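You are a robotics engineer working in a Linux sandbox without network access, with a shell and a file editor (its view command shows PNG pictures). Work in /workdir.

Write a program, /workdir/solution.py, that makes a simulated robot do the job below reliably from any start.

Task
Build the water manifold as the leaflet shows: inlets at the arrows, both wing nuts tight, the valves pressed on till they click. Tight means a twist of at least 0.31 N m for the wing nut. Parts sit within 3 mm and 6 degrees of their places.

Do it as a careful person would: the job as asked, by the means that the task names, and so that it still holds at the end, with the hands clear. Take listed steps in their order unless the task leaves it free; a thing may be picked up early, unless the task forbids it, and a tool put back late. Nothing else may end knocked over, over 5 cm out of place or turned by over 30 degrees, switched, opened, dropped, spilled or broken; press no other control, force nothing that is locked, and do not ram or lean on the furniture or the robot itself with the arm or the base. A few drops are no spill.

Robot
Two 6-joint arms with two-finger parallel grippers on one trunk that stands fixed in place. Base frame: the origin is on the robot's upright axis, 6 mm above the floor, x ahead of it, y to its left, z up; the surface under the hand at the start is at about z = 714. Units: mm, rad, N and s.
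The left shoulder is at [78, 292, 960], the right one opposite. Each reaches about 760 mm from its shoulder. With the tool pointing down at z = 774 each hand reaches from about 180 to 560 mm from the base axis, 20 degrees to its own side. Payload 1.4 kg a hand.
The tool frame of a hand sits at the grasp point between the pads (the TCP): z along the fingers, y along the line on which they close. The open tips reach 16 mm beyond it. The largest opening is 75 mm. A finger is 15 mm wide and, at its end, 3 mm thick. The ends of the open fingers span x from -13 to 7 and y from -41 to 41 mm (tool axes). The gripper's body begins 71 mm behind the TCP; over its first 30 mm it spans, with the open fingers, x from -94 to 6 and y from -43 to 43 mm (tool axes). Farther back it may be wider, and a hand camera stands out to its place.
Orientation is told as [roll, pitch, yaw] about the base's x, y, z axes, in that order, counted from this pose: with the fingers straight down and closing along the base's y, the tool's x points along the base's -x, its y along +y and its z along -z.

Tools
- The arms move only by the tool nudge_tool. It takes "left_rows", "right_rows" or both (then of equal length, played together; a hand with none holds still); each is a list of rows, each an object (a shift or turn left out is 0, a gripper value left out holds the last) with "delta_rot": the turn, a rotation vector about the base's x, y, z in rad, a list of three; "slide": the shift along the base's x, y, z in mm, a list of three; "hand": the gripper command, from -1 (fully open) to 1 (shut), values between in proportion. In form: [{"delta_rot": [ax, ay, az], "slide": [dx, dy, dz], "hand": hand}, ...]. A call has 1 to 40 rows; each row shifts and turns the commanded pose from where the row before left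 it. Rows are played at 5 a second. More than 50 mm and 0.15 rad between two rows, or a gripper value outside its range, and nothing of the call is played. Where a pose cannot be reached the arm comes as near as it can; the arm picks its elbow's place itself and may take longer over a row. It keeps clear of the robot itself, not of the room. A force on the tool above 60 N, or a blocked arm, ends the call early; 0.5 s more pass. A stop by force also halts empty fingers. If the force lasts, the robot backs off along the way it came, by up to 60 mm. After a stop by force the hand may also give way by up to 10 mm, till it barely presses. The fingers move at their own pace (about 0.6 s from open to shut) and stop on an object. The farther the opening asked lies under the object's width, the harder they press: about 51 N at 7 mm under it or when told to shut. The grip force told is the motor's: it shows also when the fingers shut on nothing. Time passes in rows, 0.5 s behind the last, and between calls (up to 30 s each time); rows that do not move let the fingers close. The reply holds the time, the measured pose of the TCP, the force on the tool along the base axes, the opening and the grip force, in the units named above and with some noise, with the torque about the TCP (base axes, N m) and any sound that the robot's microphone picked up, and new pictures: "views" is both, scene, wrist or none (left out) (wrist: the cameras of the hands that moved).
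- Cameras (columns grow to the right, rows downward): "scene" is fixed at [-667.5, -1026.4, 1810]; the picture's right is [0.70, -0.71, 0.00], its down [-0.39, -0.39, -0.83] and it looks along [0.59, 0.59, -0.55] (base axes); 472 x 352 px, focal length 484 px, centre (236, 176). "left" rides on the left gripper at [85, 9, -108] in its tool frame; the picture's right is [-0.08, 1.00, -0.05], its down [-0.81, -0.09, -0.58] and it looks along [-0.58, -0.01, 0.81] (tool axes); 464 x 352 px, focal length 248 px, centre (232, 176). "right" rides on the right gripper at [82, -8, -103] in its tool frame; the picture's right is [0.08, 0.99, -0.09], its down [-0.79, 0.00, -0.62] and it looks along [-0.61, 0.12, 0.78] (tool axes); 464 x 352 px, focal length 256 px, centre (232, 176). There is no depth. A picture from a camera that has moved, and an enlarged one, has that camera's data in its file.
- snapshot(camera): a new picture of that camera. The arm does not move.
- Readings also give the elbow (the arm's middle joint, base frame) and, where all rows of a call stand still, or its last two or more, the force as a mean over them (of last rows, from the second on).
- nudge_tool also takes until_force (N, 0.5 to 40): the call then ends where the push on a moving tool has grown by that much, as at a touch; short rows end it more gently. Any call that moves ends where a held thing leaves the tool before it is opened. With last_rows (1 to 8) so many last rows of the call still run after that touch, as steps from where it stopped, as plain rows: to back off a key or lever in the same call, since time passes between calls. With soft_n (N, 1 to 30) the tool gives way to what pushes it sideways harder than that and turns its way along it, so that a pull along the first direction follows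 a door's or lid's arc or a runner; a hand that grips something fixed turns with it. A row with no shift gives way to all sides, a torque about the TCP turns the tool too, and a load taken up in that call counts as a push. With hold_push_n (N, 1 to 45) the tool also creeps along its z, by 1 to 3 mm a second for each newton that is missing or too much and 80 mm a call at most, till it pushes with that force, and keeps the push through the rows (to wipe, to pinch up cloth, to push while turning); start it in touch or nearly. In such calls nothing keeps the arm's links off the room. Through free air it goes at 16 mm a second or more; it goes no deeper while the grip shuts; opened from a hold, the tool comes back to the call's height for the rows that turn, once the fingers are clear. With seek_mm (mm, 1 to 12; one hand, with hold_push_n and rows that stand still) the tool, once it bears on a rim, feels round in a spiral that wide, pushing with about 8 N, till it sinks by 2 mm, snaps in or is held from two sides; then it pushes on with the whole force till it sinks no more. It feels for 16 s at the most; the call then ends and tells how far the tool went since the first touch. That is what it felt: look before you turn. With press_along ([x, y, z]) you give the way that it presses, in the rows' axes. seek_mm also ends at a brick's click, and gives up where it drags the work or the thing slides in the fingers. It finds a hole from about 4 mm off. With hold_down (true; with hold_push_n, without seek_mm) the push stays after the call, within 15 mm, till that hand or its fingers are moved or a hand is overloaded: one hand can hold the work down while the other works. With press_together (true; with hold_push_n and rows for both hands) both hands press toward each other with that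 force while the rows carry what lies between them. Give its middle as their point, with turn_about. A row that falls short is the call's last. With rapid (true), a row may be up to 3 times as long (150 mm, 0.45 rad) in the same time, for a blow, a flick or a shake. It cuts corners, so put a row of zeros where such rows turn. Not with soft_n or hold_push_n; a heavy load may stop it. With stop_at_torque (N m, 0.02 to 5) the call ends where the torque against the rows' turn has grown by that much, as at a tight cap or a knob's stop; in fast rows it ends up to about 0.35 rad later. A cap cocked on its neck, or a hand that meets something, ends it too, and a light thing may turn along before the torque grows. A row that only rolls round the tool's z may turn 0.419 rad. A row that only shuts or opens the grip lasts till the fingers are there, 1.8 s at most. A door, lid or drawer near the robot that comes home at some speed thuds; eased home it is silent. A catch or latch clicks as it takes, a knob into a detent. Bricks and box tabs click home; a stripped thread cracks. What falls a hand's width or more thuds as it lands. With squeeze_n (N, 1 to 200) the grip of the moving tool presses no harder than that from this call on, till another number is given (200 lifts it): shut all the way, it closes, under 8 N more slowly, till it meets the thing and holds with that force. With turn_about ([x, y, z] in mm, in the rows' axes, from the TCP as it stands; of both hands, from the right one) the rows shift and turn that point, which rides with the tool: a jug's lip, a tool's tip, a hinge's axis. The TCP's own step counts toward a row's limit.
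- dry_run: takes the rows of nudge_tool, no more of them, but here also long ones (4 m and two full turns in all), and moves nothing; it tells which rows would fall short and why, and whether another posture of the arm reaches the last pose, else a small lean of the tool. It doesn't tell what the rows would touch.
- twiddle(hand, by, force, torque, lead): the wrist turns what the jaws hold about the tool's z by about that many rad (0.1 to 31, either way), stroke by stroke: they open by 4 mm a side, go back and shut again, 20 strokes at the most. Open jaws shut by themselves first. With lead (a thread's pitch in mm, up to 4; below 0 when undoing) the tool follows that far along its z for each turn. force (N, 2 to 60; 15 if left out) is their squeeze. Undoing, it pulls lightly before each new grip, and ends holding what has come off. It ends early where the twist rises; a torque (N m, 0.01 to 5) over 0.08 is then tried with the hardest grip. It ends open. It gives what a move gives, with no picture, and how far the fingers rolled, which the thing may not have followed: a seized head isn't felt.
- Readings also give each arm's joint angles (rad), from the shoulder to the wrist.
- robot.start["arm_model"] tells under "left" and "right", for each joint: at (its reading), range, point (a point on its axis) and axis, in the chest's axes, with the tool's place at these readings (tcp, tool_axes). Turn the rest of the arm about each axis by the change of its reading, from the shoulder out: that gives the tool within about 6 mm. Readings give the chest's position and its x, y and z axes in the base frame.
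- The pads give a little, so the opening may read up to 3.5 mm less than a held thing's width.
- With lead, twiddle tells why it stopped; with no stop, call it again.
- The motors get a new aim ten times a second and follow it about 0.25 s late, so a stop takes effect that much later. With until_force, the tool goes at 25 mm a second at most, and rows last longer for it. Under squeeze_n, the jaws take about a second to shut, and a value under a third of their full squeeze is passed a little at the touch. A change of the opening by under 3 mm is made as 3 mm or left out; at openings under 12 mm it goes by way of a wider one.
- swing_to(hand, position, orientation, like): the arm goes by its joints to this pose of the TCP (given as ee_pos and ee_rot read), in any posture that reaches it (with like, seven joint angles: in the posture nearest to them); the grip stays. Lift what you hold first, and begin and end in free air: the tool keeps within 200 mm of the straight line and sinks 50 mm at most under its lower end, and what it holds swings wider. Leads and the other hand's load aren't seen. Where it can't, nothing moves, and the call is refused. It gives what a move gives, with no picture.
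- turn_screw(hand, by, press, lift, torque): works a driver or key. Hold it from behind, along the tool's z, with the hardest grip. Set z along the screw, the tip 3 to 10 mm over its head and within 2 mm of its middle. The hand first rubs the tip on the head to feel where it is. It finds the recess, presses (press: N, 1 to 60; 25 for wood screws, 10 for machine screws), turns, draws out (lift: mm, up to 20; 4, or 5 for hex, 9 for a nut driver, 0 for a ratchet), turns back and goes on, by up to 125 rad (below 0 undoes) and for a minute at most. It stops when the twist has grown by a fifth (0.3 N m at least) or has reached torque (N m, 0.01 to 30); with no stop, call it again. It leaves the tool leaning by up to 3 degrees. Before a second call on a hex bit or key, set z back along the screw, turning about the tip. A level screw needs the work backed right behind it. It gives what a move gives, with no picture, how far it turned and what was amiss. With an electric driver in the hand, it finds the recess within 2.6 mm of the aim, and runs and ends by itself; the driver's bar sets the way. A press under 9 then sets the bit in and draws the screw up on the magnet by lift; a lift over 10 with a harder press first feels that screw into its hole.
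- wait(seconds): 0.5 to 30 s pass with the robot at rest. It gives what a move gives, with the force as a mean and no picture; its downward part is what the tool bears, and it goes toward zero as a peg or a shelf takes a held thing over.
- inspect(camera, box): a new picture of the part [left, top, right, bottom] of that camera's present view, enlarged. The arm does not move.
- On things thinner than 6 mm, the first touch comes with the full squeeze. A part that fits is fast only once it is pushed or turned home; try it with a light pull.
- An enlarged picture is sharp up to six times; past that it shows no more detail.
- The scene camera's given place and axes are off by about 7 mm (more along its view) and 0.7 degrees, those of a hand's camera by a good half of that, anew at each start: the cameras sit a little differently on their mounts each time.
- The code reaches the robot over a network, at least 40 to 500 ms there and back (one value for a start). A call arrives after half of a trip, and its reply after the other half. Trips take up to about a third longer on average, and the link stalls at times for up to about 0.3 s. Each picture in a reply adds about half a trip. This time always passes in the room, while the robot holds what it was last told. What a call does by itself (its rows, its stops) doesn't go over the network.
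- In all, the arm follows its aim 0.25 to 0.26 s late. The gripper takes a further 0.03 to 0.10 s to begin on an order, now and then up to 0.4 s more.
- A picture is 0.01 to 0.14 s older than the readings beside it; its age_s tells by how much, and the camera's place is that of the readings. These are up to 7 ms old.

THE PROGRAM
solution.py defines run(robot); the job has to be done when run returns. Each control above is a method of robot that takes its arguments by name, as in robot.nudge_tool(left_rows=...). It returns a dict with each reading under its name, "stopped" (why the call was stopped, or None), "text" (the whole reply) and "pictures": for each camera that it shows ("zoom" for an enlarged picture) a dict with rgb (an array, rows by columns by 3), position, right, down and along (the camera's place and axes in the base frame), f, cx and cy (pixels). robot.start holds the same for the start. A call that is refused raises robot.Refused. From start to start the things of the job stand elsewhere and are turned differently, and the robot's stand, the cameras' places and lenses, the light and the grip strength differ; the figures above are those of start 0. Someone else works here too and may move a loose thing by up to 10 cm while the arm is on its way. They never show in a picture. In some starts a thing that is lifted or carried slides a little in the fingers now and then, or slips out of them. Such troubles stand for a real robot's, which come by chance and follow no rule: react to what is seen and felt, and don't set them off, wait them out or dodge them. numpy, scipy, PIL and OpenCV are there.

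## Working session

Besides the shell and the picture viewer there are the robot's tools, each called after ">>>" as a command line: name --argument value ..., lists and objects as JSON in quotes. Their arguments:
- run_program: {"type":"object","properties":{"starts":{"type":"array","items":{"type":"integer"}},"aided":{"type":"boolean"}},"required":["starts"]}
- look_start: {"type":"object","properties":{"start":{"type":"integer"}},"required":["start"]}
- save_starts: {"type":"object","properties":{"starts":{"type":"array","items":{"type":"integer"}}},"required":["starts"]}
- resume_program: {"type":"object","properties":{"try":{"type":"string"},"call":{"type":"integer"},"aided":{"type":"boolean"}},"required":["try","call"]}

Start 0 reads:
t: 0.0
left_ee_pos: [272.0, 195.4, 1023.4]
left_ee_rot: [0.0, 0.0, -0.009]
left_contact_force: [0.2, -0.3, 0.0]
left_ft_torque: [-0.01, 0.0, -0.05]
left_opening: 74.9
left_gripper_force: 0.0
left_joint angles: [0.389, 0.03, 0.0, 1.623, 1.489, 1.571, 0.38]
left_elbow: [86.0, 289.1, 1224.0]
right_ee_pos: [374.7, -442.9, 950.5]
right_ee_rot: [-0.014, -0.008, -0.016]
right_contact_force: [-0.1, 0.5, 0.2]
right_ft_torque: [0.0, 0.0, -0.01]
right_opening: 74.9
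right_gripper_force: 0.0
right_joint angles: [-0.377, 0.435, 0.0, 1.41, 1.285, 1.58, -0.361]
right_elbow: [181.8, -348.0, 1199.8]
chest position: [0.0, 0.0, 959.9]
chest axes: [[1.0, 0.0002, 0.0], [-0.0002, 1.0, 0.0], [0.0, 0.0, 1.0]]
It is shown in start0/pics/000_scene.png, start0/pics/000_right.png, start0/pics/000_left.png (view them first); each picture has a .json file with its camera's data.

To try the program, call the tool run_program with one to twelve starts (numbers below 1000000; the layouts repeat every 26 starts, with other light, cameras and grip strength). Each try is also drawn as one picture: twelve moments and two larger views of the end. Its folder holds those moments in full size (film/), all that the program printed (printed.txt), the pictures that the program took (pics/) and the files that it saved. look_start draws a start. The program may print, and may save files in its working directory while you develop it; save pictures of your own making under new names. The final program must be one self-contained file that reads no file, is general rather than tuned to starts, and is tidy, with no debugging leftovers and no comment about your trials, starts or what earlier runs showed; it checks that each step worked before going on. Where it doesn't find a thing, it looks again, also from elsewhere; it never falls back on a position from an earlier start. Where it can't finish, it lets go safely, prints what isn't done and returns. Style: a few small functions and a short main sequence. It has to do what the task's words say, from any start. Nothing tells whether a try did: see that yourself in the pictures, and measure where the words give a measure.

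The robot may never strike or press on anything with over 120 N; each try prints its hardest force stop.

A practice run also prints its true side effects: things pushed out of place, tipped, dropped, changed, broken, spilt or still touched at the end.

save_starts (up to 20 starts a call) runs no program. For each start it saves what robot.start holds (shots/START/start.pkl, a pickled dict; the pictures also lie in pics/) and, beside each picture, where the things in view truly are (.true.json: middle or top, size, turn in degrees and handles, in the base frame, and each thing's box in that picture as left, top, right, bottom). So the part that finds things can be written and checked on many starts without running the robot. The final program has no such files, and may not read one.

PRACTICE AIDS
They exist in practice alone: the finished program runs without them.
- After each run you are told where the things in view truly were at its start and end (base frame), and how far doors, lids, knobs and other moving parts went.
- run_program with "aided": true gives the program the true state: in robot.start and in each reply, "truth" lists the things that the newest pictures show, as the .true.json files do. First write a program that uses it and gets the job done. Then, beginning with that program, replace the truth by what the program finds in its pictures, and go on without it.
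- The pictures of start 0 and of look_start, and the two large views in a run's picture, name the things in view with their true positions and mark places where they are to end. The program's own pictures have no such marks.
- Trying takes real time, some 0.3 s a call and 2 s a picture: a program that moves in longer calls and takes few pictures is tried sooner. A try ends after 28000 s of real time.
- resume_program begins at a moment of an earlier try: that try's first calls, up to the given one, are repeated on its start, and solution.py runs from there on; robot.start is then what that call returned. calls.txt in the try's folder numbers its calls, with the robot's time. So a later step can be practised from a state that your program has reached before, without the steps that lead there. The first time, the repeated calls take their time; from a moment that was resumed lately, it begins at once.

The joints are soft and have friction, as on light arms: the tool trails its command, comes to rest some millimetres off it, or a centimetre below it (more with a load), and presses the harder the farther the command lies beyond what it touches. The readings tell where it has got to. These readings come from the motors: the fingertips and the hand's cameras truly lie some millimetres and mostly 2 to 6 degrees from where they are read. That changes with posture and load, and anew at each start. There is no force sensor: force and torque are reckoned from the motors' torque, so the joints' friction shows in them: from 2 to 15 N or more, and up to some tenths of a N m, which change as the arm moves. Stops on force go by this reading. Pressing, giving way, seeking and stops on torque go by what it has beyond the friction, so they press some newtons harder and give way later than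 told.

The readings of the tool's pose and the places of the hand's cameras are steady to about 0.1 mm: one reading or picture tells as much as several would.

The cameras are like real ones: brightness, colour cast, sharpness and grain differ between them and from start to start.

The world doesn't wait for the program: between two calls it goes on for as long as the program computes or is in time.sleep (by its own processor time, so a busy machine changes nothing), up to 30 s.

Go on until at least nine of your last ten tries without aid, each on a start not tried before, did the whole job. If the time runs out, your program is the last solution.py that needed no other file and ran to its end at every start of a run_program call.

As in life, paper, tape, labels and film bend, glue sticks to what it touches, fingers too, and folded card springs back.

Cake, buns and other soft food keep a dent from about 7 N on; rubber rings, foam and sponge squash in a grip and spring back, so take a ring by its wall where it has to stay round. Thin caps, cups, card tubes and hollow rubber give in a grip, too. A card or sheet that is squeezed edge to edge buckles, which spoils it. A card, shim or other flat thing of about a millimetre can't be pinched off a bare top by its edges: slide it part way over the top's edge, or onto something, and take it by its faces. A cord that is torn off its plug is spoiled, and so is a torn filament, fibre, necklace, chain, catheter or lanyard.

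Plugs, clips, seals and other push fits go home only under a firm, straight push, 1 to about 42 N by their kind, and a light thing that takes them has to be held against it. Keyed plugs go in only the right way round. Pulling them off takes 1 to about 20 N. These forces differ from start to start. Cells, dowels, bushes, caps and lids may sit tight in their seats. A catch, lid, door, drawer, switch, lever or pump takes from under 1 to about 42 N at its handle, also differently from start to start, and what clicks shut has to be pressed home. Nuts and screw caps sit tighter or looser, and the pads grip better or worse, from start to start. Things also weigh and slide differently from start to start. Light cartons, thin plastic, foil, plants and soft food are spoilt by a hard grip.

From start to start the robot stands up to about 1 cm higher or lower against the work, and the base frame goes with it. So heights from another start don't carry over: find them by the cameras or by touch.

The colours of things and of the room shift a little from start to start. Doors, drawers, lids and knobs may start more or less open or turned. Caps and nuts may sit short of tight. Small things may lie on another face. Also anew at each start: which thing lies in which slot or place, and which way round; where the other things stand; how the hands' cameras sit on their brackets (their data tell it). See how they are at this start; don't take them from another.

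```bash
cd /workdir; ls -laR . | head -50; cat start0/pics/*.json; nproc; free -g; python3 -c "import cv2, scipy, numpy; print(cv2.__version__, scipy.__version__, numpy.__version__)"
```

```text
.:
total 16
drwxr-xr-x  4 agent agent 4096 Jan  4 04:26 .
drwxr-xr-x 22 root  root  4096 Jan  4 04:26 ..
drwxr-xr-x  2 agent agent 4096 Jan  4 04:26 pics
drwxr-xr-x  3 agent agent 4096 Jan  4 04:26 start0

./pics:
total 8
drwxr-xr-x 2 agent agent 4096 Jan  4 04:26 .
drwxr-xr-x 4 agent agent 4096 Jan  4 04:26 ..

./start0:
total 12
drwxr-xr-x 3 agent agent 4096 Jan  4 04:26 .
drwxr-xr-x 4 agent agent 4096 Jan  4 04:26 ..
drwxr-xr-x 2 agent agent 4096 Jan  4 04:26 pics

./start0/pics:
total 740
drwxr-xr-x 2 agent agent   4096 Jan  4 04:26 .
drwxr-xr-x 3 agent agent   4096 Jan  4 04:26 ..
-rw-r--r-- 1 agent agent    196 Jan  1  1970 000_left.json
-rw-r--r-- 1 agent agent 225240 Jan  1  1970 000_left.png
-rw-r--r-- 1 agent agent    194 Jan  1  1970 000_right.json
-rw-r--r-- 1 agent agent 224956 Jan  1  1970 000_right.png
-rw-r--r-- 1 agent agent    197 Jan  1  1970 000_scene.json
-rw-r--r-- 1 agent agent 286442 Jan  1  1970 000_scene.png
{"position": [186.4, 205.2, 1132.2], "right": [0.0838, 0.9954, 0.0465], "down": [0.8077, -0.0952, 0.5818], "along": [0.5836, -0.0112, -0.812], "f": 248.1, "cx": 232.0, "cy": 176.0, "age_s": 0.103}{"position": [291.7, -448.2, 1053.5], "right": [-0.0616, 0.9951, 0.077], "down": [0.7832, 0.0003, 0.6218], "along": [0.6188, 0.0986, -0.7793], "f": 255.8, "cx": 232.0, "cy": 176.0, "age_s": 0.1}{"position": [-667.5, -1026.4, 1810.0], "right": [0.7038, -0.7104, 0.0], "down": [-0.3942, -0.3906, -0.8319], "along": [0.591, 0.5855, -0.5549], "f": 483.6, "cx": 236.0, "cy": 176.0, "age_s": 0.09}2
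               total        used        free      shared  buff/cache   available
Mem:               3           0           3           0           0           3
Swap:              0           0           0
4.12.0 1.16.1 2.3.5
```

View /workdir/start0/pics/000_scene.png

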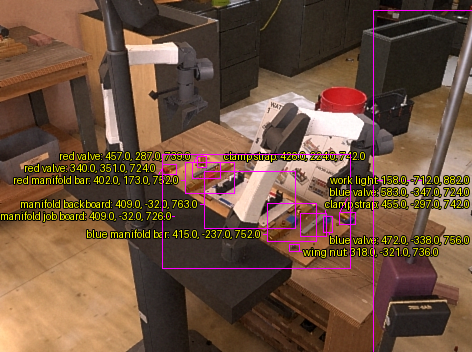

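View /workdir/start0/pics/000_right.png

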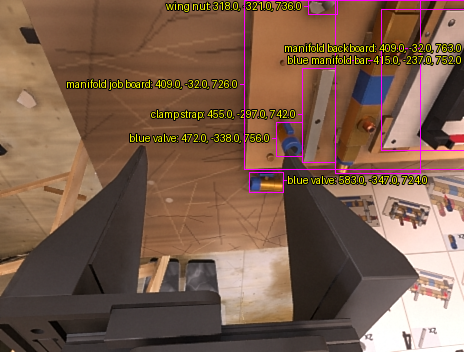

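View /workdir/start0/pics/000_left.png

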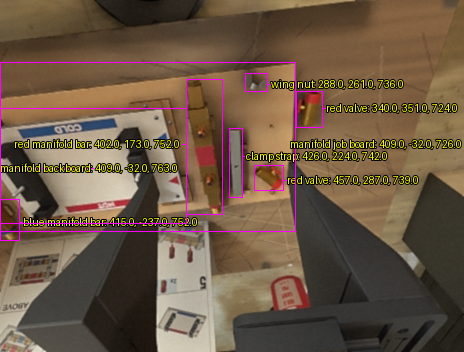

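>>> save_starts --starts '[0,1,2,3,4,5,6,7,8,9,10,11,12]'

```text
shots/0: start.pkl, pics/000_scene.true.json, pics/000_right.true.json, pics/000_left.true.json
shots/1: start.pkl, pics/000_scene.true.json, pics/000_right.true.json, pics/000_left.true.json
shots/2: start.pkl, pics/000_scene.true.json, pics/000_right.true.json, pics/000_left.true.json
shots/3: start.pkl, pics/000_scene.true.json, pics/000_right.true.json, pics/000_left.true.json
shots/4: start.pkl, pics/000_scene.true.json, pics/000_right.true.json, pics/000_left.true.json
shots/5: start.pkl, pics/000_scene.true.json, pics/000_right.true.json, pics/000_left.true.json
shots/6: start.pkl, pics/000_scene.true.json, pics/000_right.true.json, pics/000_left.true.json
shots/7: start.pkl, pics/000_scene.true.json, pics/000_right.true.json, pics/000_left.true.json
shots/8: start.pkl, pics/000_scene.true.json, pics/000_right.true.json, pics/000_left.true.json
shots/9: start.pkl, pics/000_scene.true.json, pics/000_right.true.json, pics/000_left.true.json
shots/10: start.pkl, pics/000_scene.true.json, pics/000_right.true.json, pics/000_left.true.json
shots/11: start.pkl, pics/000_scene.true.json, pics/000_right.true.json, pics/000_left.true.json
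shots/12: start.pkl, pics/000_scene.true.json, pics/000_right.true.json, pics/000_left.true.json
```

>>> look_start --start 1

```text
t: 0.0
left_ee_pos: [289.2, 560.1, 947.8]
left_ee_rot: [0.016, -0.001, 0.017]
left_contact_force: [-0.3, 0.4, 0.4]
left_ft_torque: [0.01, 0.02, -0.05]
left_opening: 75.0
left_gripper_force: 0.0
left_joint angles: [-0.757, 0.401, 0.0, 1.47, 1.258, 1.581, -0.74]
left_elbow: [149.0, 384.9, 1203.2]
right_ee_pos: [285.6, -433.1, 1001.3]
right_ee_rot: [-0.011, 0.009, -0.011]
right_contact_force: [-0.1, 0.4, 0.1]
right_ft_torque: [-0.03, -0.02, 0.0]
right_opening: 75.0
right_gripper_force: 0.1
right_joint angles: [-0.452, 0.113, 0.0, 1.623, 1.408, 1.585, -0.442]
right_elbow: [105.0, -322.0, 1221.9]
chest position: [0.2, -0.1, 960.1]
chest axes: [[1.0, 0.0, 0.0], [0.0, 1.0, 0.0], [0.0, 0.0, 1.0]]
pictures: runs/002_start1/pics/000_scene.png, runs/002_start1/pics/000_right.png, runs/002_start1/pics/000_left.png
```

```bash
cd /workdir; cat shots/0/pics/000_scene.true.json; echo; python3 -c "
import pickle
d=pickle.load(open('shots/0/start.pkl','rb'))
for k,v in d.items():
    if k=='pictures':
        for c,p in v.items(): print(c,{a:(b if a!='rgb' else b.shape) for a,b in p.items()})
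    else: print(k,repr(v))
"
```

```text
{"time_s": 0.0, "things": [{"name": "red manifold bar", "centre": [402.0, 173.0, 752.0], "size": [254.0, 30.0, 47.0], "yaw": -178.0, "tilt": 0, "foot_top_z": [729.0, 776.0], "box": [185, 162, 234, 193]}, {"name": "blue manifold bar", "centre": [415.0, -237.0, 752.0], "size": [254.0, 30.0, 47.0], "yaw": -178.0, "tilt": 0, "foot_top_z": [729.0, 776.0], "box": [267, 203, 316, 241]}, {"name": "clamp strap", "centre": [426.0, 224.0, 742.0], "size": [16.0, 136.0, 10.0], "yaw": 89.0, "tilt": 0, "foot_top_z": [737.0, 747.0], "box": [192, 162, 220, 178]}, {"name": "clamp strap", "centre": [455.0, -297.0, 742.0], "size": [16.0, 136.0, 10.0], "yaw": 93.0, "tilt": 0, "foot_top_z": [737.0, 747.0], "box": [300, 213, 326, 236]}, {"name": "wing nut", "centre": [288.0, 261.0, 736.0], "size": [36.0, 15.0, 19.0], "yaw": -115.0, "tilt": 90, "foot_top_z": [729.0, 744.0]}, {"name": "wing nut", "centre": [318.0, -321.0, 736.0], "size": [36.0, 15.0, 19.0], "yaw": -37.0, "tilt": 90, "foot_top_z": [729.0, 744.0], "box": [289, 244, 299, 251]}, {"name": "red valve", "centre": [340.0, 351.0, 724.0], "size": [24.0, 34.0, 54.0], "yaw": -89.0, "tilt": 88, "foot_top_z": [706.0, 741.0], "box": [162, 164, 176, 174]}, {"name": "red valve", "centre": [457.0, 287.0, 739.0], "size": [24.0, 34.0, 54.0], "yaw": 144.0, "tilt": 88, "foot_top_z": [723.0, 756.0], "box": [197, 156, 206, 167]}, {"name": "blue valve", "centre": [472.0, -338.0, 756.0], "size": [24.0, 34.0, 54.0], "yaw": -80.0, "tilt": 0, "foot_top_z": [729.0, 783.0], "box": [323, 216, 332, 232]}, {"name": "blue valve", "centre": [583.0, -347.0, 724.0], "size": [24.0, 34.0, 54.0], "yaw": -16.0, "tilt": 88, "foot_top_z": [706.0, 741.0], "box": [339, 212, 355, 224]}, {"name": "manifold backboard", "centre": [409.0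, -32.0, 763.0], "size": [300.0, 180.0, 70.0], "yaw": -88.0, "tilt": 0, "foot_top_z": [729.0, 798.0], "box": [204, 171, 295, 228]}, {"name": "manifold job board", "centre": [409.0, -32.0, 726.0], "size": [720.0, 260.0, 25.0], "yaw": -88.0, "tilt": 0, "foot_top_z": [714.0, 739.0], "box": [162, 154, 350, 268]}, {"name": "work light", "centre": [158.0, -712.0, 882.0], "size": [504.0, 1783.0, 441.0], "yaw": -42.0, "tilt": 90, "foot_top_z": [-9.0, 1774.0], "handles": [[112.0, -762.0, 794.0]], "box": [373, 10, 472, 352]}]}
stopped None
text 't: 0.0\nleft_ee_pos: [272.0, 195.4, 1023.4]\nleft_ee_rot: [0.0, 0.0, -0.009]\nleft_contact_force: [0.2, -0.3, 0.0]\nleft_ft_torque: [-0.01, 0.0, -0.05]\nleft_opening: 74.9\nleft_gripper_force: 0.0\nleft_joint angles: [0.389, 0.03, 0.0, 1.623, 1.489, 1.571, 0.38]\nleft_elbow: [86.0, 289.1, 1224.0]\nright_ee_pos: [374.7, -442.9, 950.5]\nright_ee_rot: [-0.014, -0.008, -0.016]\nright_contact_force: [-0.1, 0.5, 0.2]\nright_ft_torque: [0.0, 0.0, -0.01]\nright_opening: 74.9\nright_gripper_force: 0.0\nright_joint angles: [-0.377, 0.435, 0.0, 1.41, 1.285, 1.58, -0.361]\nright_elbow: [181.8, -348.0, 1199.8]\nchest position: [0.0, 0.0, 959.9]\nchest axes: [[1.0, 0.0002, 0.0], [-0.0002, 1.0, 0.0], [0.0, 0.0, 1.0]]'
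t 0.0
left_ee_pos [272.0, 195.4, 1023.4]
left_ee_rot [0.0, 0.0, -0.009]
left_contact_force [0.2, -0.3, 0.0]
left_ft_torque [-0.01, 0.0, -0.05]
left_opening 74.9
left_gripper_force 0.0
left_joint angles [0.389, 0.03, 0.0, 1.623, 1.489, 1.571, 0.38]
left_elbow [86.0, 289.1, 1224.0]
right_ee_pos [374.7, -442.9, 950.5]
right_ee_rot [-0.014, -0.008, -0.016]
right_contact_force [-0.1, 0.5, 0.2]
right_ft_torque [0.0, 0.0, -0.01]
right_opening 74.9
right_gripper_force 0.0
right_joint angles [-0.377, 0.435, 0.0, 1.41, 1.285, 1.58, -0.361]
right_elbow [181.8, -348.0, 1199.8]
chest position [0.0, 0.0, 959.9]
chest axes [[1.0, 0.0002, 0.0], [-0.0002, 1.0, 0.0], [0.0, 0.0, 1.0]]
scene {'position': array([ -667.5, -1026.4,  1810. ]), 'right': array([ 0.7038, -0.7104,  0.    ]), 'down': array([-0.3942, -0.3906, -0.8319]), 'along': array([ 0.591 ,  0.5855, -0.5549]), 'f': 483.6, 'cx': 236.0, 'cy': 176.0, 'age_s': 0.09, 'rgb': (352, 472, 3)}
right {'position': array([ 291.7, -448.2, 1053.5]), 'right': array([-0.0616,  0.9951,  0.077 ]), 'down': array([7.832e-01, 3.000e-04, 6.218e-01]), 'along': array([ 0.6188,  0.0986, -0.7793]), 'f': 255.8, 'cx': 232.0, 'cy': 176.0, 'age_s': 0.1, 'rgb': (352, 464, 3)}
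left {'position': array([ 186.4,  205.2, 1132.2]), 'right': array([0.0838, 0.9954, 0.0465]), 'down': array([ 0.8077, -0.0952,  0.5818]), 'along': array([ 0.5836, -0.0112, -0.812 ]), 'f': 248.1, 'cx': 232.0, 'cy': 176.0, 'age_s': 0.103, 'rgb': (352, 464, 3)}
arm_model {'left': {'at': [0.38903, 0.02967, 0.0, 1.62281, 1.48946, 1.5701, 0.38048], 'range': [[-2.58309, 3.01942], [-1.53589, 2.05949], [0.0, 0.0], [0.03491, 3.05433], [-1.53589, 1.53589], [0.03491, 3.10669], [-2.05949, 2.05949]], 'point': [[60.0, 300.0, -40.9], [78.5, 292.4, 0.0], [78.5, 292.4, 0.0], [85.7, 289.4, 263.9], [316.2, 194.9, 303.7], [352.8, 180.0, 229.7], [316.2, 195.0, 194.4]], 'axis': [[0.0, 0.0, -1.0], [0.3793, 0.9253, 0.0], [0.0, 0.0, 0.0], [0.3793, 0.9253, 0.0], [0.3793, 0.9253, 0.0], [0.9253, -0.3793, -0.0002], [0.0005, 0.0006, 1.0]], 'slides': [False, False, False, False, False, False, False], 'tcp': [272.1, 195.3, 63.4], 'tool_axes': [[-1.0, 0.0085, 0.0005], [0.0085, 1.0, -0.0006], [-0.0005, -0.0006, -1.0]]}, 'right': {'at': [-0.37717, 0.43406, 0.0, 1.41005, 1.28421, 1.58005, -0.36076], 'range': [[-2.58309, 3.01942], [-1.53589, 2.05949], [0.0, 0.0], [0.03491, 3.05433], [-1.53589, 1.53589], [0.03491, 3.10669], [-2.05949, 2.05949]], 'point': [[60.0, -300.0, -40.9], [78.6, -307.3, 0.0], [78.6, -307.3, 0.0], [181.8, -348.2, 239.5], [416.2, -441.1, 231.2], [453.8, -456.0, 157.7], [417.4, -441.9, 121.9]], 'axis': [[0.0, 0.0, 1.0], [0.3683, 0.9297, 0.0], [0.0, 0.0, 0.0], [0.3683, 0.9297, 0.0], [0.3683, 0.9297, 0.0], [-0.9296, 0.3682, -0.0133], [0.0089, -0.0135, -0.9999]], 'slides': [False, False, False, False, False, False, False], 'tcp': [374.6, -443.0, -9.5], 'tool_axes': [[-0.9998, 0.0164, -0.0091], [0.0165, 0.9998, -0.0133], [0.0089, -0.0135, -0.9999]]}}
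```

```bash
cd /workdir; python3 -c "
import pickle,numpy as np
from PIL import Image
rows=[]
for s in range(4):
    d=pickle.load(open(f'shots/{s}/start.pkl','rb'))
    rows.append(np.hstack([d['pictures'][c]['rgb'] for c in ('scene','left','right')]))
Image.fromarray(np.vstack(rows)).save('pics/m0.png')
"
```

```text
(no output)
```

View /workdir/pics/m0.png

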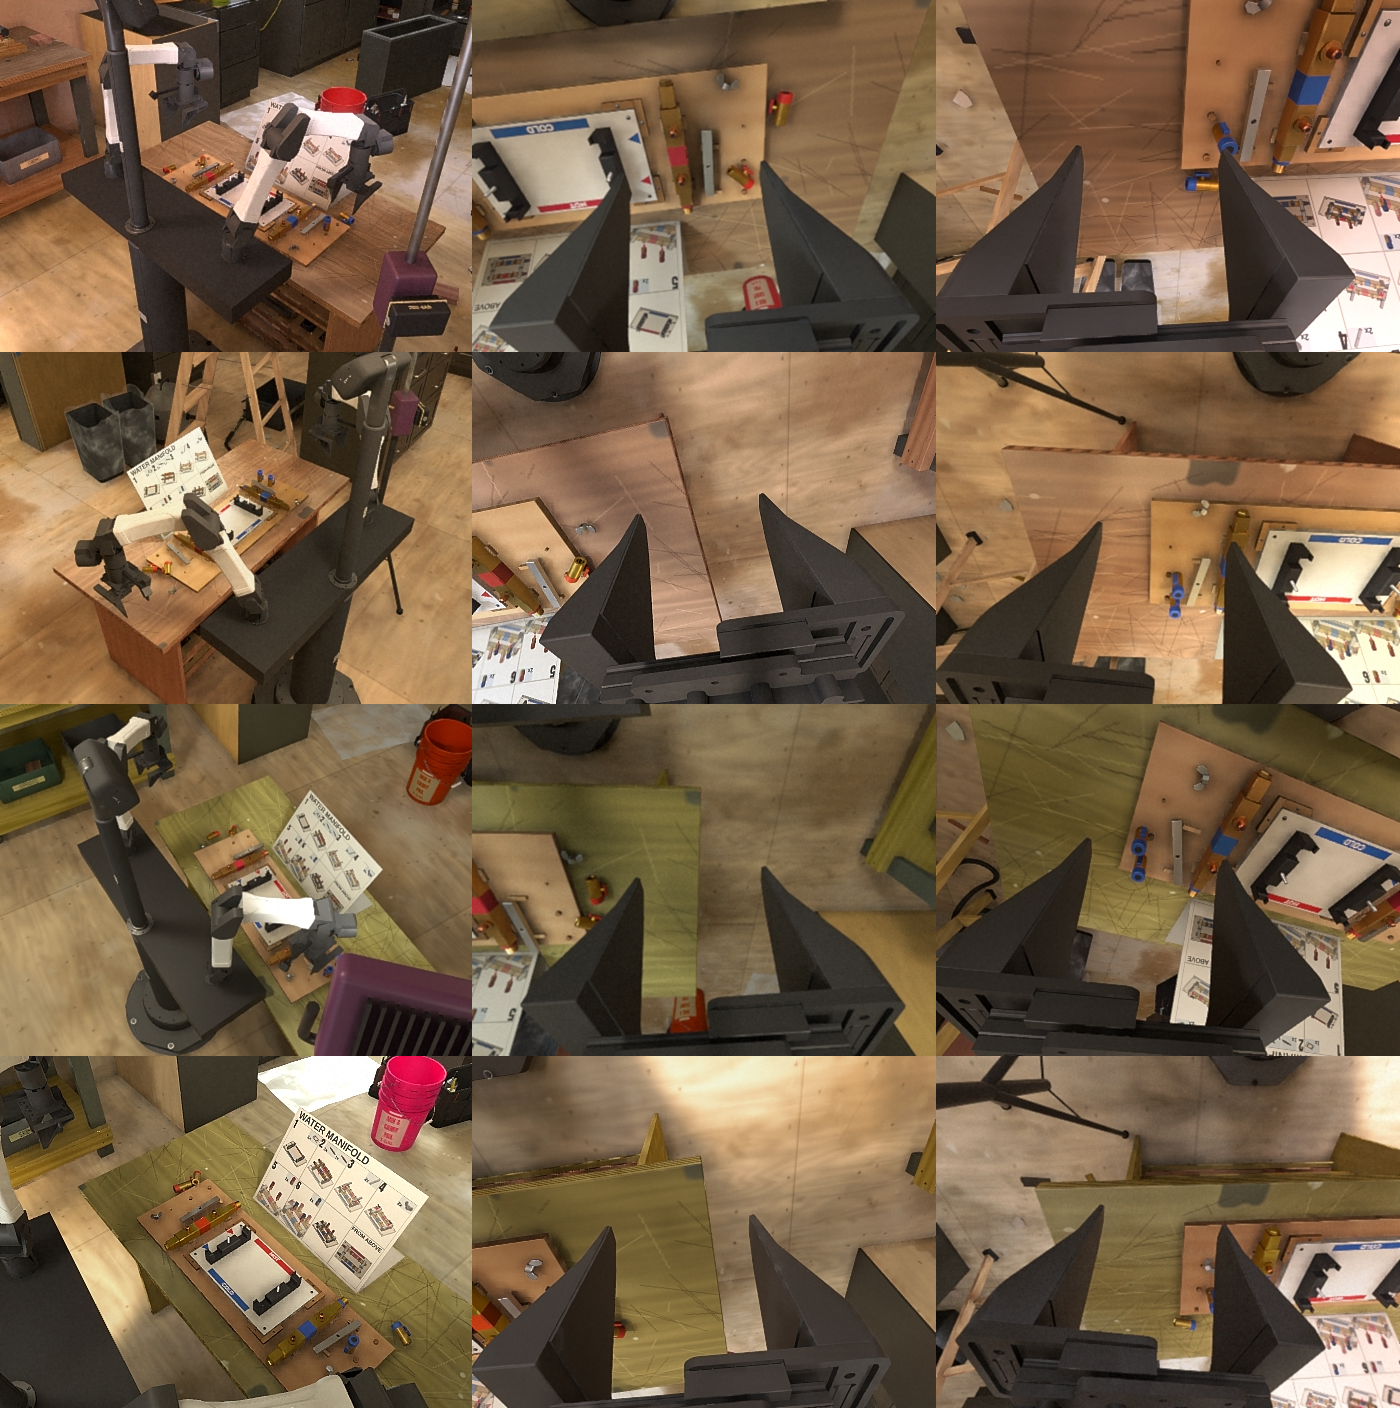

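>>> save_starts --starts '[13,14,15,16,17,18,19,20,21,22,23,24,25,26,27,28,29,52,53]'

```text
shots/13: start.pkl, pics/000_scene.true.json, pics/000_right.true.json, pics/000_left.true.json
shots/14: start.pkl, pics/000_scene.true.json, pics/000_right.true.json, pics/000_left.true.json
shots/15: start.pkl, pics/000_scene.true.json, pics/000_right.true.json, pics/000_left.true.json
shots/16: start.pkl, pics/000_scene.true.json, pics/000_right.true.json, pics/000_left.true.json
shots/17: start.pkl, pics/000_scene.true.json, pics/000_right.true.json, pics/000_left.true.json
shots/18: start.pkl, pics/000_scene.true.json, pics/000_right.true.json, pics/000_left.true.json
shots/19: start.pkl, pics/000_scene.true.json, pics/000_right.true.json, pics/000_left.true.json
shots/20: start.pkl, pics/000_scene.true.json, pics/000_right.true.json, pics/000_left.true.json
shots/21: start.pkl, pics/000_scene.true.json, pics/000_right.true.json, pics/000_left.true.json
shots/22: start.pkl, pics/000_scene.true.json, pics/000_right.true.json, pics/000_left.true.json
shots/23: start.pkl, pics/000_scene.true.json, pics/000_right.true.json, pics/000_left.true.json
shots/24: start.pkl, pics/000_scene.true.json, pics/000_right.true.json, pics/000_left.true.json
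shots/25: start.pkl, pics/000_scene.true.json, pics/000_right.true.json, pics/000_left.true.json
shots/26: start.pkl, pics/000_scene.true.json, pics/000_right.true.json, pics/000_left.true.json
shots/27: start.pkl, pics/000_scene.true.json, pics/000_right.true.json, pics/000_left.true.json
shots/28: start.pkl, pics/000_scene.true.json, pics/000_right.true.json, pics/000_left.true.json
shots/29: start.pkl, pics/000_scene.true.json, pics/000_right.true.json, pics/000_left.true.json
shots/52: start.pkl, pics/000_scene.true.json, pics/000_right.true.json, pics/000_left.true.json
shots/53: start.pkl, pics/000_scene.true.json, pics/000_right.true.json, pics/000_left.true.json
```

```bash
cd /workdir; cat > truth.py <<'E'
import json,glob,numpy as np,pickle
def things(s):
    out=[]
    for c in ('scene','left','right'):
        for t in json.load(open(f'shots/{s}/pics/000_{c}.true.json'))['things']:
            if not any(o['name']==t['name'] and o['centre']==t['centre'] for o in out): out.append(t)
    return out
if __name__=='__main__':
  for s in list(range(30))+[52,53]:
    T=things(s)
    d=pickle.load(open(f'shots/{s}/start.pkl','rb'))
    b=[t for t in T if t['name']=='manifold job board'][0]
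    bb=[t for t in T if t['name']=='manifold backboard'][0]
    a=np.radians(b['yaw']+90); R=np.array([[np.cos(a),np.sin(a)],[-np.sin(a),np.cos(a)]])
    print(s,'board',b['centre'],b['yaw'],b['foot_top_z'],'bb',bb['centre'],bb['yaw'],'L',d['left_ee_pos'],'R',d['right_ee_pos'])
    for t in sorted(T,key=lambda t:t['name']):
        if t is b or t is bb: continue
        p=R@(np.array(t['centre'][:2])-b['centre'][:2])
        print('    %-18s %5.0f %5.0f z%4.0f yaw%5.0f tilt%3.0f'%(t['name'],*p,t['centre'][2]-b['foot_top_z'][0],(t['yaw']-b['yaw']-90+180)%360-180,t['tilt']), t['centre'][:2])
E
python3 truth.py | head -230
```

```text
0 board [409.0, -32.0, 726.0] -88.0 [714.0, 739.0] bb [409.0, -32.0, 763.0] -88.0 L [272.0, 195.4, 1023.4] R [374.7, -442.9, 950.5]
    blue manifold bar     -1  -205 z  38 yaw -180 tilt  0 [415.0, -237.0]
    blue valve            52  -308 z  42 yaw  -82 tilt  0 [472.0, -338.0]
    blue valve           163  -321 z  10 yaw  -18 tilt 88 [583.0, -347.0]
    clamp strap           26   255 z  28 yaw   87 tilt  0 [426.0, 224.0]
    clamp strap           37  -266 z  28 yaw   91 tilt  0 [455.0, -297.0]
    red manifold bar       0   205 z  38 yaw -180 tilt  0 [402.0, 173.0]
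    red valve            -56   385 z  10 yaw  -91 tilt 88 [340.0, 351.0]
    red valve             59   317 z  25 yaw  142 tilt 88 [457.0, 287.0]
    wing nut            -111   297 z  22 yaw -117 tilt 90 [288.0, 261.0]
    wing nut            -101  -286 z  22 yaw  -39 tilt 90 [318.0, -321.0]
    work light          -275  -671 z 168 yaw  -44 tilt 90 [158.0, -712.0]Traceback (most recent call last):
  File "/workdir/truth.py", line 12, in <module>
    b=[t for t in T if t['name']=='manifold job board'][0]
      ~~~~~~~~~~~~~~~~~~~~~~~~~~~~~~~~~~~~~~~~~~~~~~~~~^^^
IndexError: list index out of range
```

```bash
cd /workdir; for s in 1 2 3; do python3 -c "
import truth
for t in truth.things($s): print(t)
print()
"; done
```

```text
{'name': 'red manifold bar', 'centre': [489.0, 123.0, 750.0], 'size': [254.0, 30.0, 47.0], 'yaw': -177.0, 'tilt': 0, 'foot_top_z': [727.0, 774.0], 'box': [173, 180, 215, 211]}
{'name': 'blue manifold bar', 'centre': [512.0, -286.0, 750.0], 'size': [254.0, 30.0, 47.0], 'yaw': -177.0, 'tilt': 0, 'foot_top_z': [727.0, 774.0], 'box': [239, 132, 290, 159]}
{'name': 'clamp strap', 'centre': [530.0, 195.0, 740.0], 'size': [16.0, 136.0, 10.0], 'yaw': 81.0, 'tilt': 0, 'foot_top_z': [735.0, 745.0], 'box': [166, 190, 190, 213]}
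{'name': 'clamp strap', 'centre': [560.0, -341.0, 740.0], 'size': [16.0, 136.0, 10.0], 'yaw': -95.0, 'tilt': 0, 'foot_top_z': [735.0, 745.0], 'box': [251, 128, 276, 143]}
{'name': 'wing nut', 'centre': [422.0, 320.0, 719.0], 'size': [36.0, 15.0, 19.0], 'yaw': 93.0, 'tilt': 90, 'foot_top_z': [712.0, 727.0], 'box': [168, 234, 177, 242]}
{'name': 'wing nut', 'centre': [393.0, -363.0, 734.0], 'size': [36.0, 15.0, 19.0], 'yaw': -30.0, 'tilt': 90, 'foot_top_z': [727.0, 742.0]}
{'name': 'red valve', 'centre': [504.0, 277.0, 736.0], 'size': [24.0, 34.0, 54.0], 'yaw': 57.0, 'tilt': 87, 'foot_top_z': [718.0, 755.0], 'box': [162, 209, 171, 224]}
{'name': 'red valve', 'centre': [561.0, 306.0, 725.0], 'size': [24.0, 34.0, 54.0], 'yaw': 124.0, 'tilt': 88, 'foot_top_z': [708.0, 741.0], 'box': [142, 212, 158, 221]}
{'name': 'blue valve', 'centre': [552.0, -384.0, 754.0], 'size': [24.0, 34.0, 54.0], 'yaw': -70.0, 'tilt': 0, 'foot_top_z': [727.0, 781.0], 'box': [268, 122, 275, 135]}
{'name': 'blue valve', 'centre': [610.0, -380.0, 754.0], 'size': [24.0, 34.0, 54.0], 'yaw': -99.0, 'tilt': 0, 'foot_top_z': [727.0, 781.0], 'box': [257, 118, 264, 130]}
{'name': 'work light', 'centre': [266.0, -767.0, 881.0], 'size': [504.0, 1783.0, 441.0], 'yaw': -41.0, 'tilt': 90, 'foot_top_z': [-11.0, 1772.0], 'handles': [[221.0, -818.0, 792.0]], 'box': [378, 0, 419, 263]}

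{'name': 'red manifold bar', 'centre': [421.0, 71.0, 755.0], 'size': [254.0, 30.0, 47.0], 'yaw': 175.0, 'tilt': 0, 'foot_top_z': [732.0, 779.0], 'box': [211, 146, 269, 177]}
{'name': 'blue manifold bar', 'centre': [384.0, -338.0, 755.0], 'size': [254.0, 30.0, 47.0], 'yaw': 175.0, 'tilt': 0, 'foot_top_z': [732.0, 779.0], 'box': [267, 242, 300, 262]}
{'name': 'clamp strap', 'centre': [489.0, 109.0, 745.0], 'size': [16.0, 136.0, 10.0], 'yaw': -95.0, 'tilt': 0, 'foot_top_z': [740.0, 750.0], 'box': [233, 139, 264, 156]}
{'name': 'clamp strap', 'centre': [428.0, -404.0, 742.0], 'size': [16.0, 136.0, 10.0], 'yaw': -73.0, 'tilt': 4, 'foot_top_z': [732.0, 752.0]}
{'name': 'wing nut', 'centre': [352.0, 250.0, 724.0], 'size': [36.0, 15.0, 19.0], 'yaw': -111.0, 'tilt': 90, 'foot_top_z': [717.0, 732.0]}
{'name': 'wing nut', 'centre': [291.0, -407.0, 739.0], 'size': [36.0, 15.0, 19.0], 'yaw': 7.0, 'tilt': 90, 'foot_top_z': [732.0, 747.0], 'box': [286, 269, 295, 278]}
{'name': 'red valve', 'centre': [422.0, 272.0, 727.0], 'size': [24.0, 34.0, 54.0], 'yaw': 93.0, 'tilt': 88, 'foot_top_z': [709.0, 744.0], 'box': [206, 127, 220, 137]}
{'name': 'red valve', 'centre': [498.0, 238.0, 734.0], 'size': [24.0, 34.0, 54.0], 'yaw': 106.0, 'tilt': 108, 'foot_top_z': [707.0, 760.0], 'box': [228, 121, 237, 133]}
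{'name': 'blue valve', 'centre': [399.0, -473.0, 759.0], 'size': [24.0, 34.0, 54.0], 'yaw': -98.0, 'tilt': 0, 'foot_top_z': [732.0, 786.0], 'box': [323, 262, 334, 274]}
{'name': 'blue valve', 'centre': [457.0, -466.0, 759.0], 'size': [24.0, 34.0, 54.0], 'yaw': -82.0, 'tilt': 0, 'foot_top_z': [732.0, 786.0]}
{'name': 'manifold backboard', 'centre': [402.0, -134.0, 767.0], 'size': [300.0, 180.0, 70.0], 'yaw': -95.0, 'tilt': 0, 'foot_top_z': [732.0, 801.0], 'box': [228, 162, 301, 243]}
{'name': 'manifold job board', 'centre': [402.0, -134.0, 729.0], 'size': [720.0, 260.0, 25.0], 'yaw': -95.0, 'tilt': 0, 'foot_top_z': [717.0, 742.0], 'box': [194, 125, 343, 300]}

{'name': 'red manifold bar', 'centre': [511.0, 264.0, 760.0], 'size': [254.0, 30.0, 47.0], 'yaw': -174.0, 'tilt': 0, 'foot_top_z': [736.0, 783.0], 'box': [164, 145, 242, 195]}
{'name': 'blue manifold bar', 'centre': [555.0, -144.0, 760.0], 'size': [254.0, 30.0, 47.0], 'yaw': -174.0, 'tilt': 0, 'foot_top_z': [736.0, 783.0], 'box': [265, 240, 349, 310]}
{'name': 'clamp strap', 'centre': [531.0, 322.0, 749.0], 'size': [16.0, 136.0, 10.0], 'yaw': 98.0, 'tilt': 0, 'foot_top_z': [744.0, 754.0], 'box': [179, 140, 220, 167]}
{'name': 'clamp strap', 'centre': [601.0, -193.0, 749.0], 'size': [16.0, 136.0, 10.0], 'yaw': 90.0, 'tilt': 0, 'foot_top_z': [744.0, 754.0], 'box': [312, 263, 362, 299]}
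{'name': 'wing nut', 'centre': [416.0, 373.0, 743.0], 'size': [36.0, 15.0, 19.0], 'yaw': 152.0, 'tilt': 90, 'foot_top_z': [731.0, 756.0], 'box': [150, 156, 162, 164]}
{'name': 'wing nut', 'centre': [529.0, -248.0, 743.0], 'size': [36.0, 15.0, 19.0], 'yaw': -143.0, 'tilt': 90, 'foot_top_z': [731.0, 756.0], 'box': [323, 309, 334, 322]}
{'name': 'red valve', 'centre': [538.0, 442.0, 731.0], 'size': [24.0, 34.0, 54.0], 'yaw': -85.0, 'tilt': 88, 'foot_top_z': [714.0, 749.0], 'box': [173, 124, 192, 138]}
{'name': 'red valve', 'centre': [586.0, 451.0, 738.0], 'size': [24.0, 34.0, 54.0], 'yaw': 110.0, 'tilt': 106, 'foot_top_z': [714.0, 763.0], 'box': [189, 115, 201, 129]}
{'name': 'blue valve', 'centre': [603.0, -230.0, 763.0], 'size': [24.0, 34.0, 54.0], 'yaw': -80.0, 'tilt': 0, 'foot_top_z': [736.0, 790.0], 'box': [344, 279, 360, 298]}
{'name': 'blue valve', 'centre': [746.0, -266.0, 731.0], 'size': [24.0, 34.0, 54.0], 'yaw': 160.0, 'tilt': 88, 'foot_top_z': [714.0, 749.0], 'box': [391, 265, 412, 290]}
{'name': 'work light', 'centre': [334.0, -637.0, 890.0], 'size': [504.0, 1783.0, 441.0], 'yaw': -38.0, 'tilt': 90, 'foot_top_z': [-1.0, 1781.0], 'handles': [[292.0, -690.0, 801.0]]}
```

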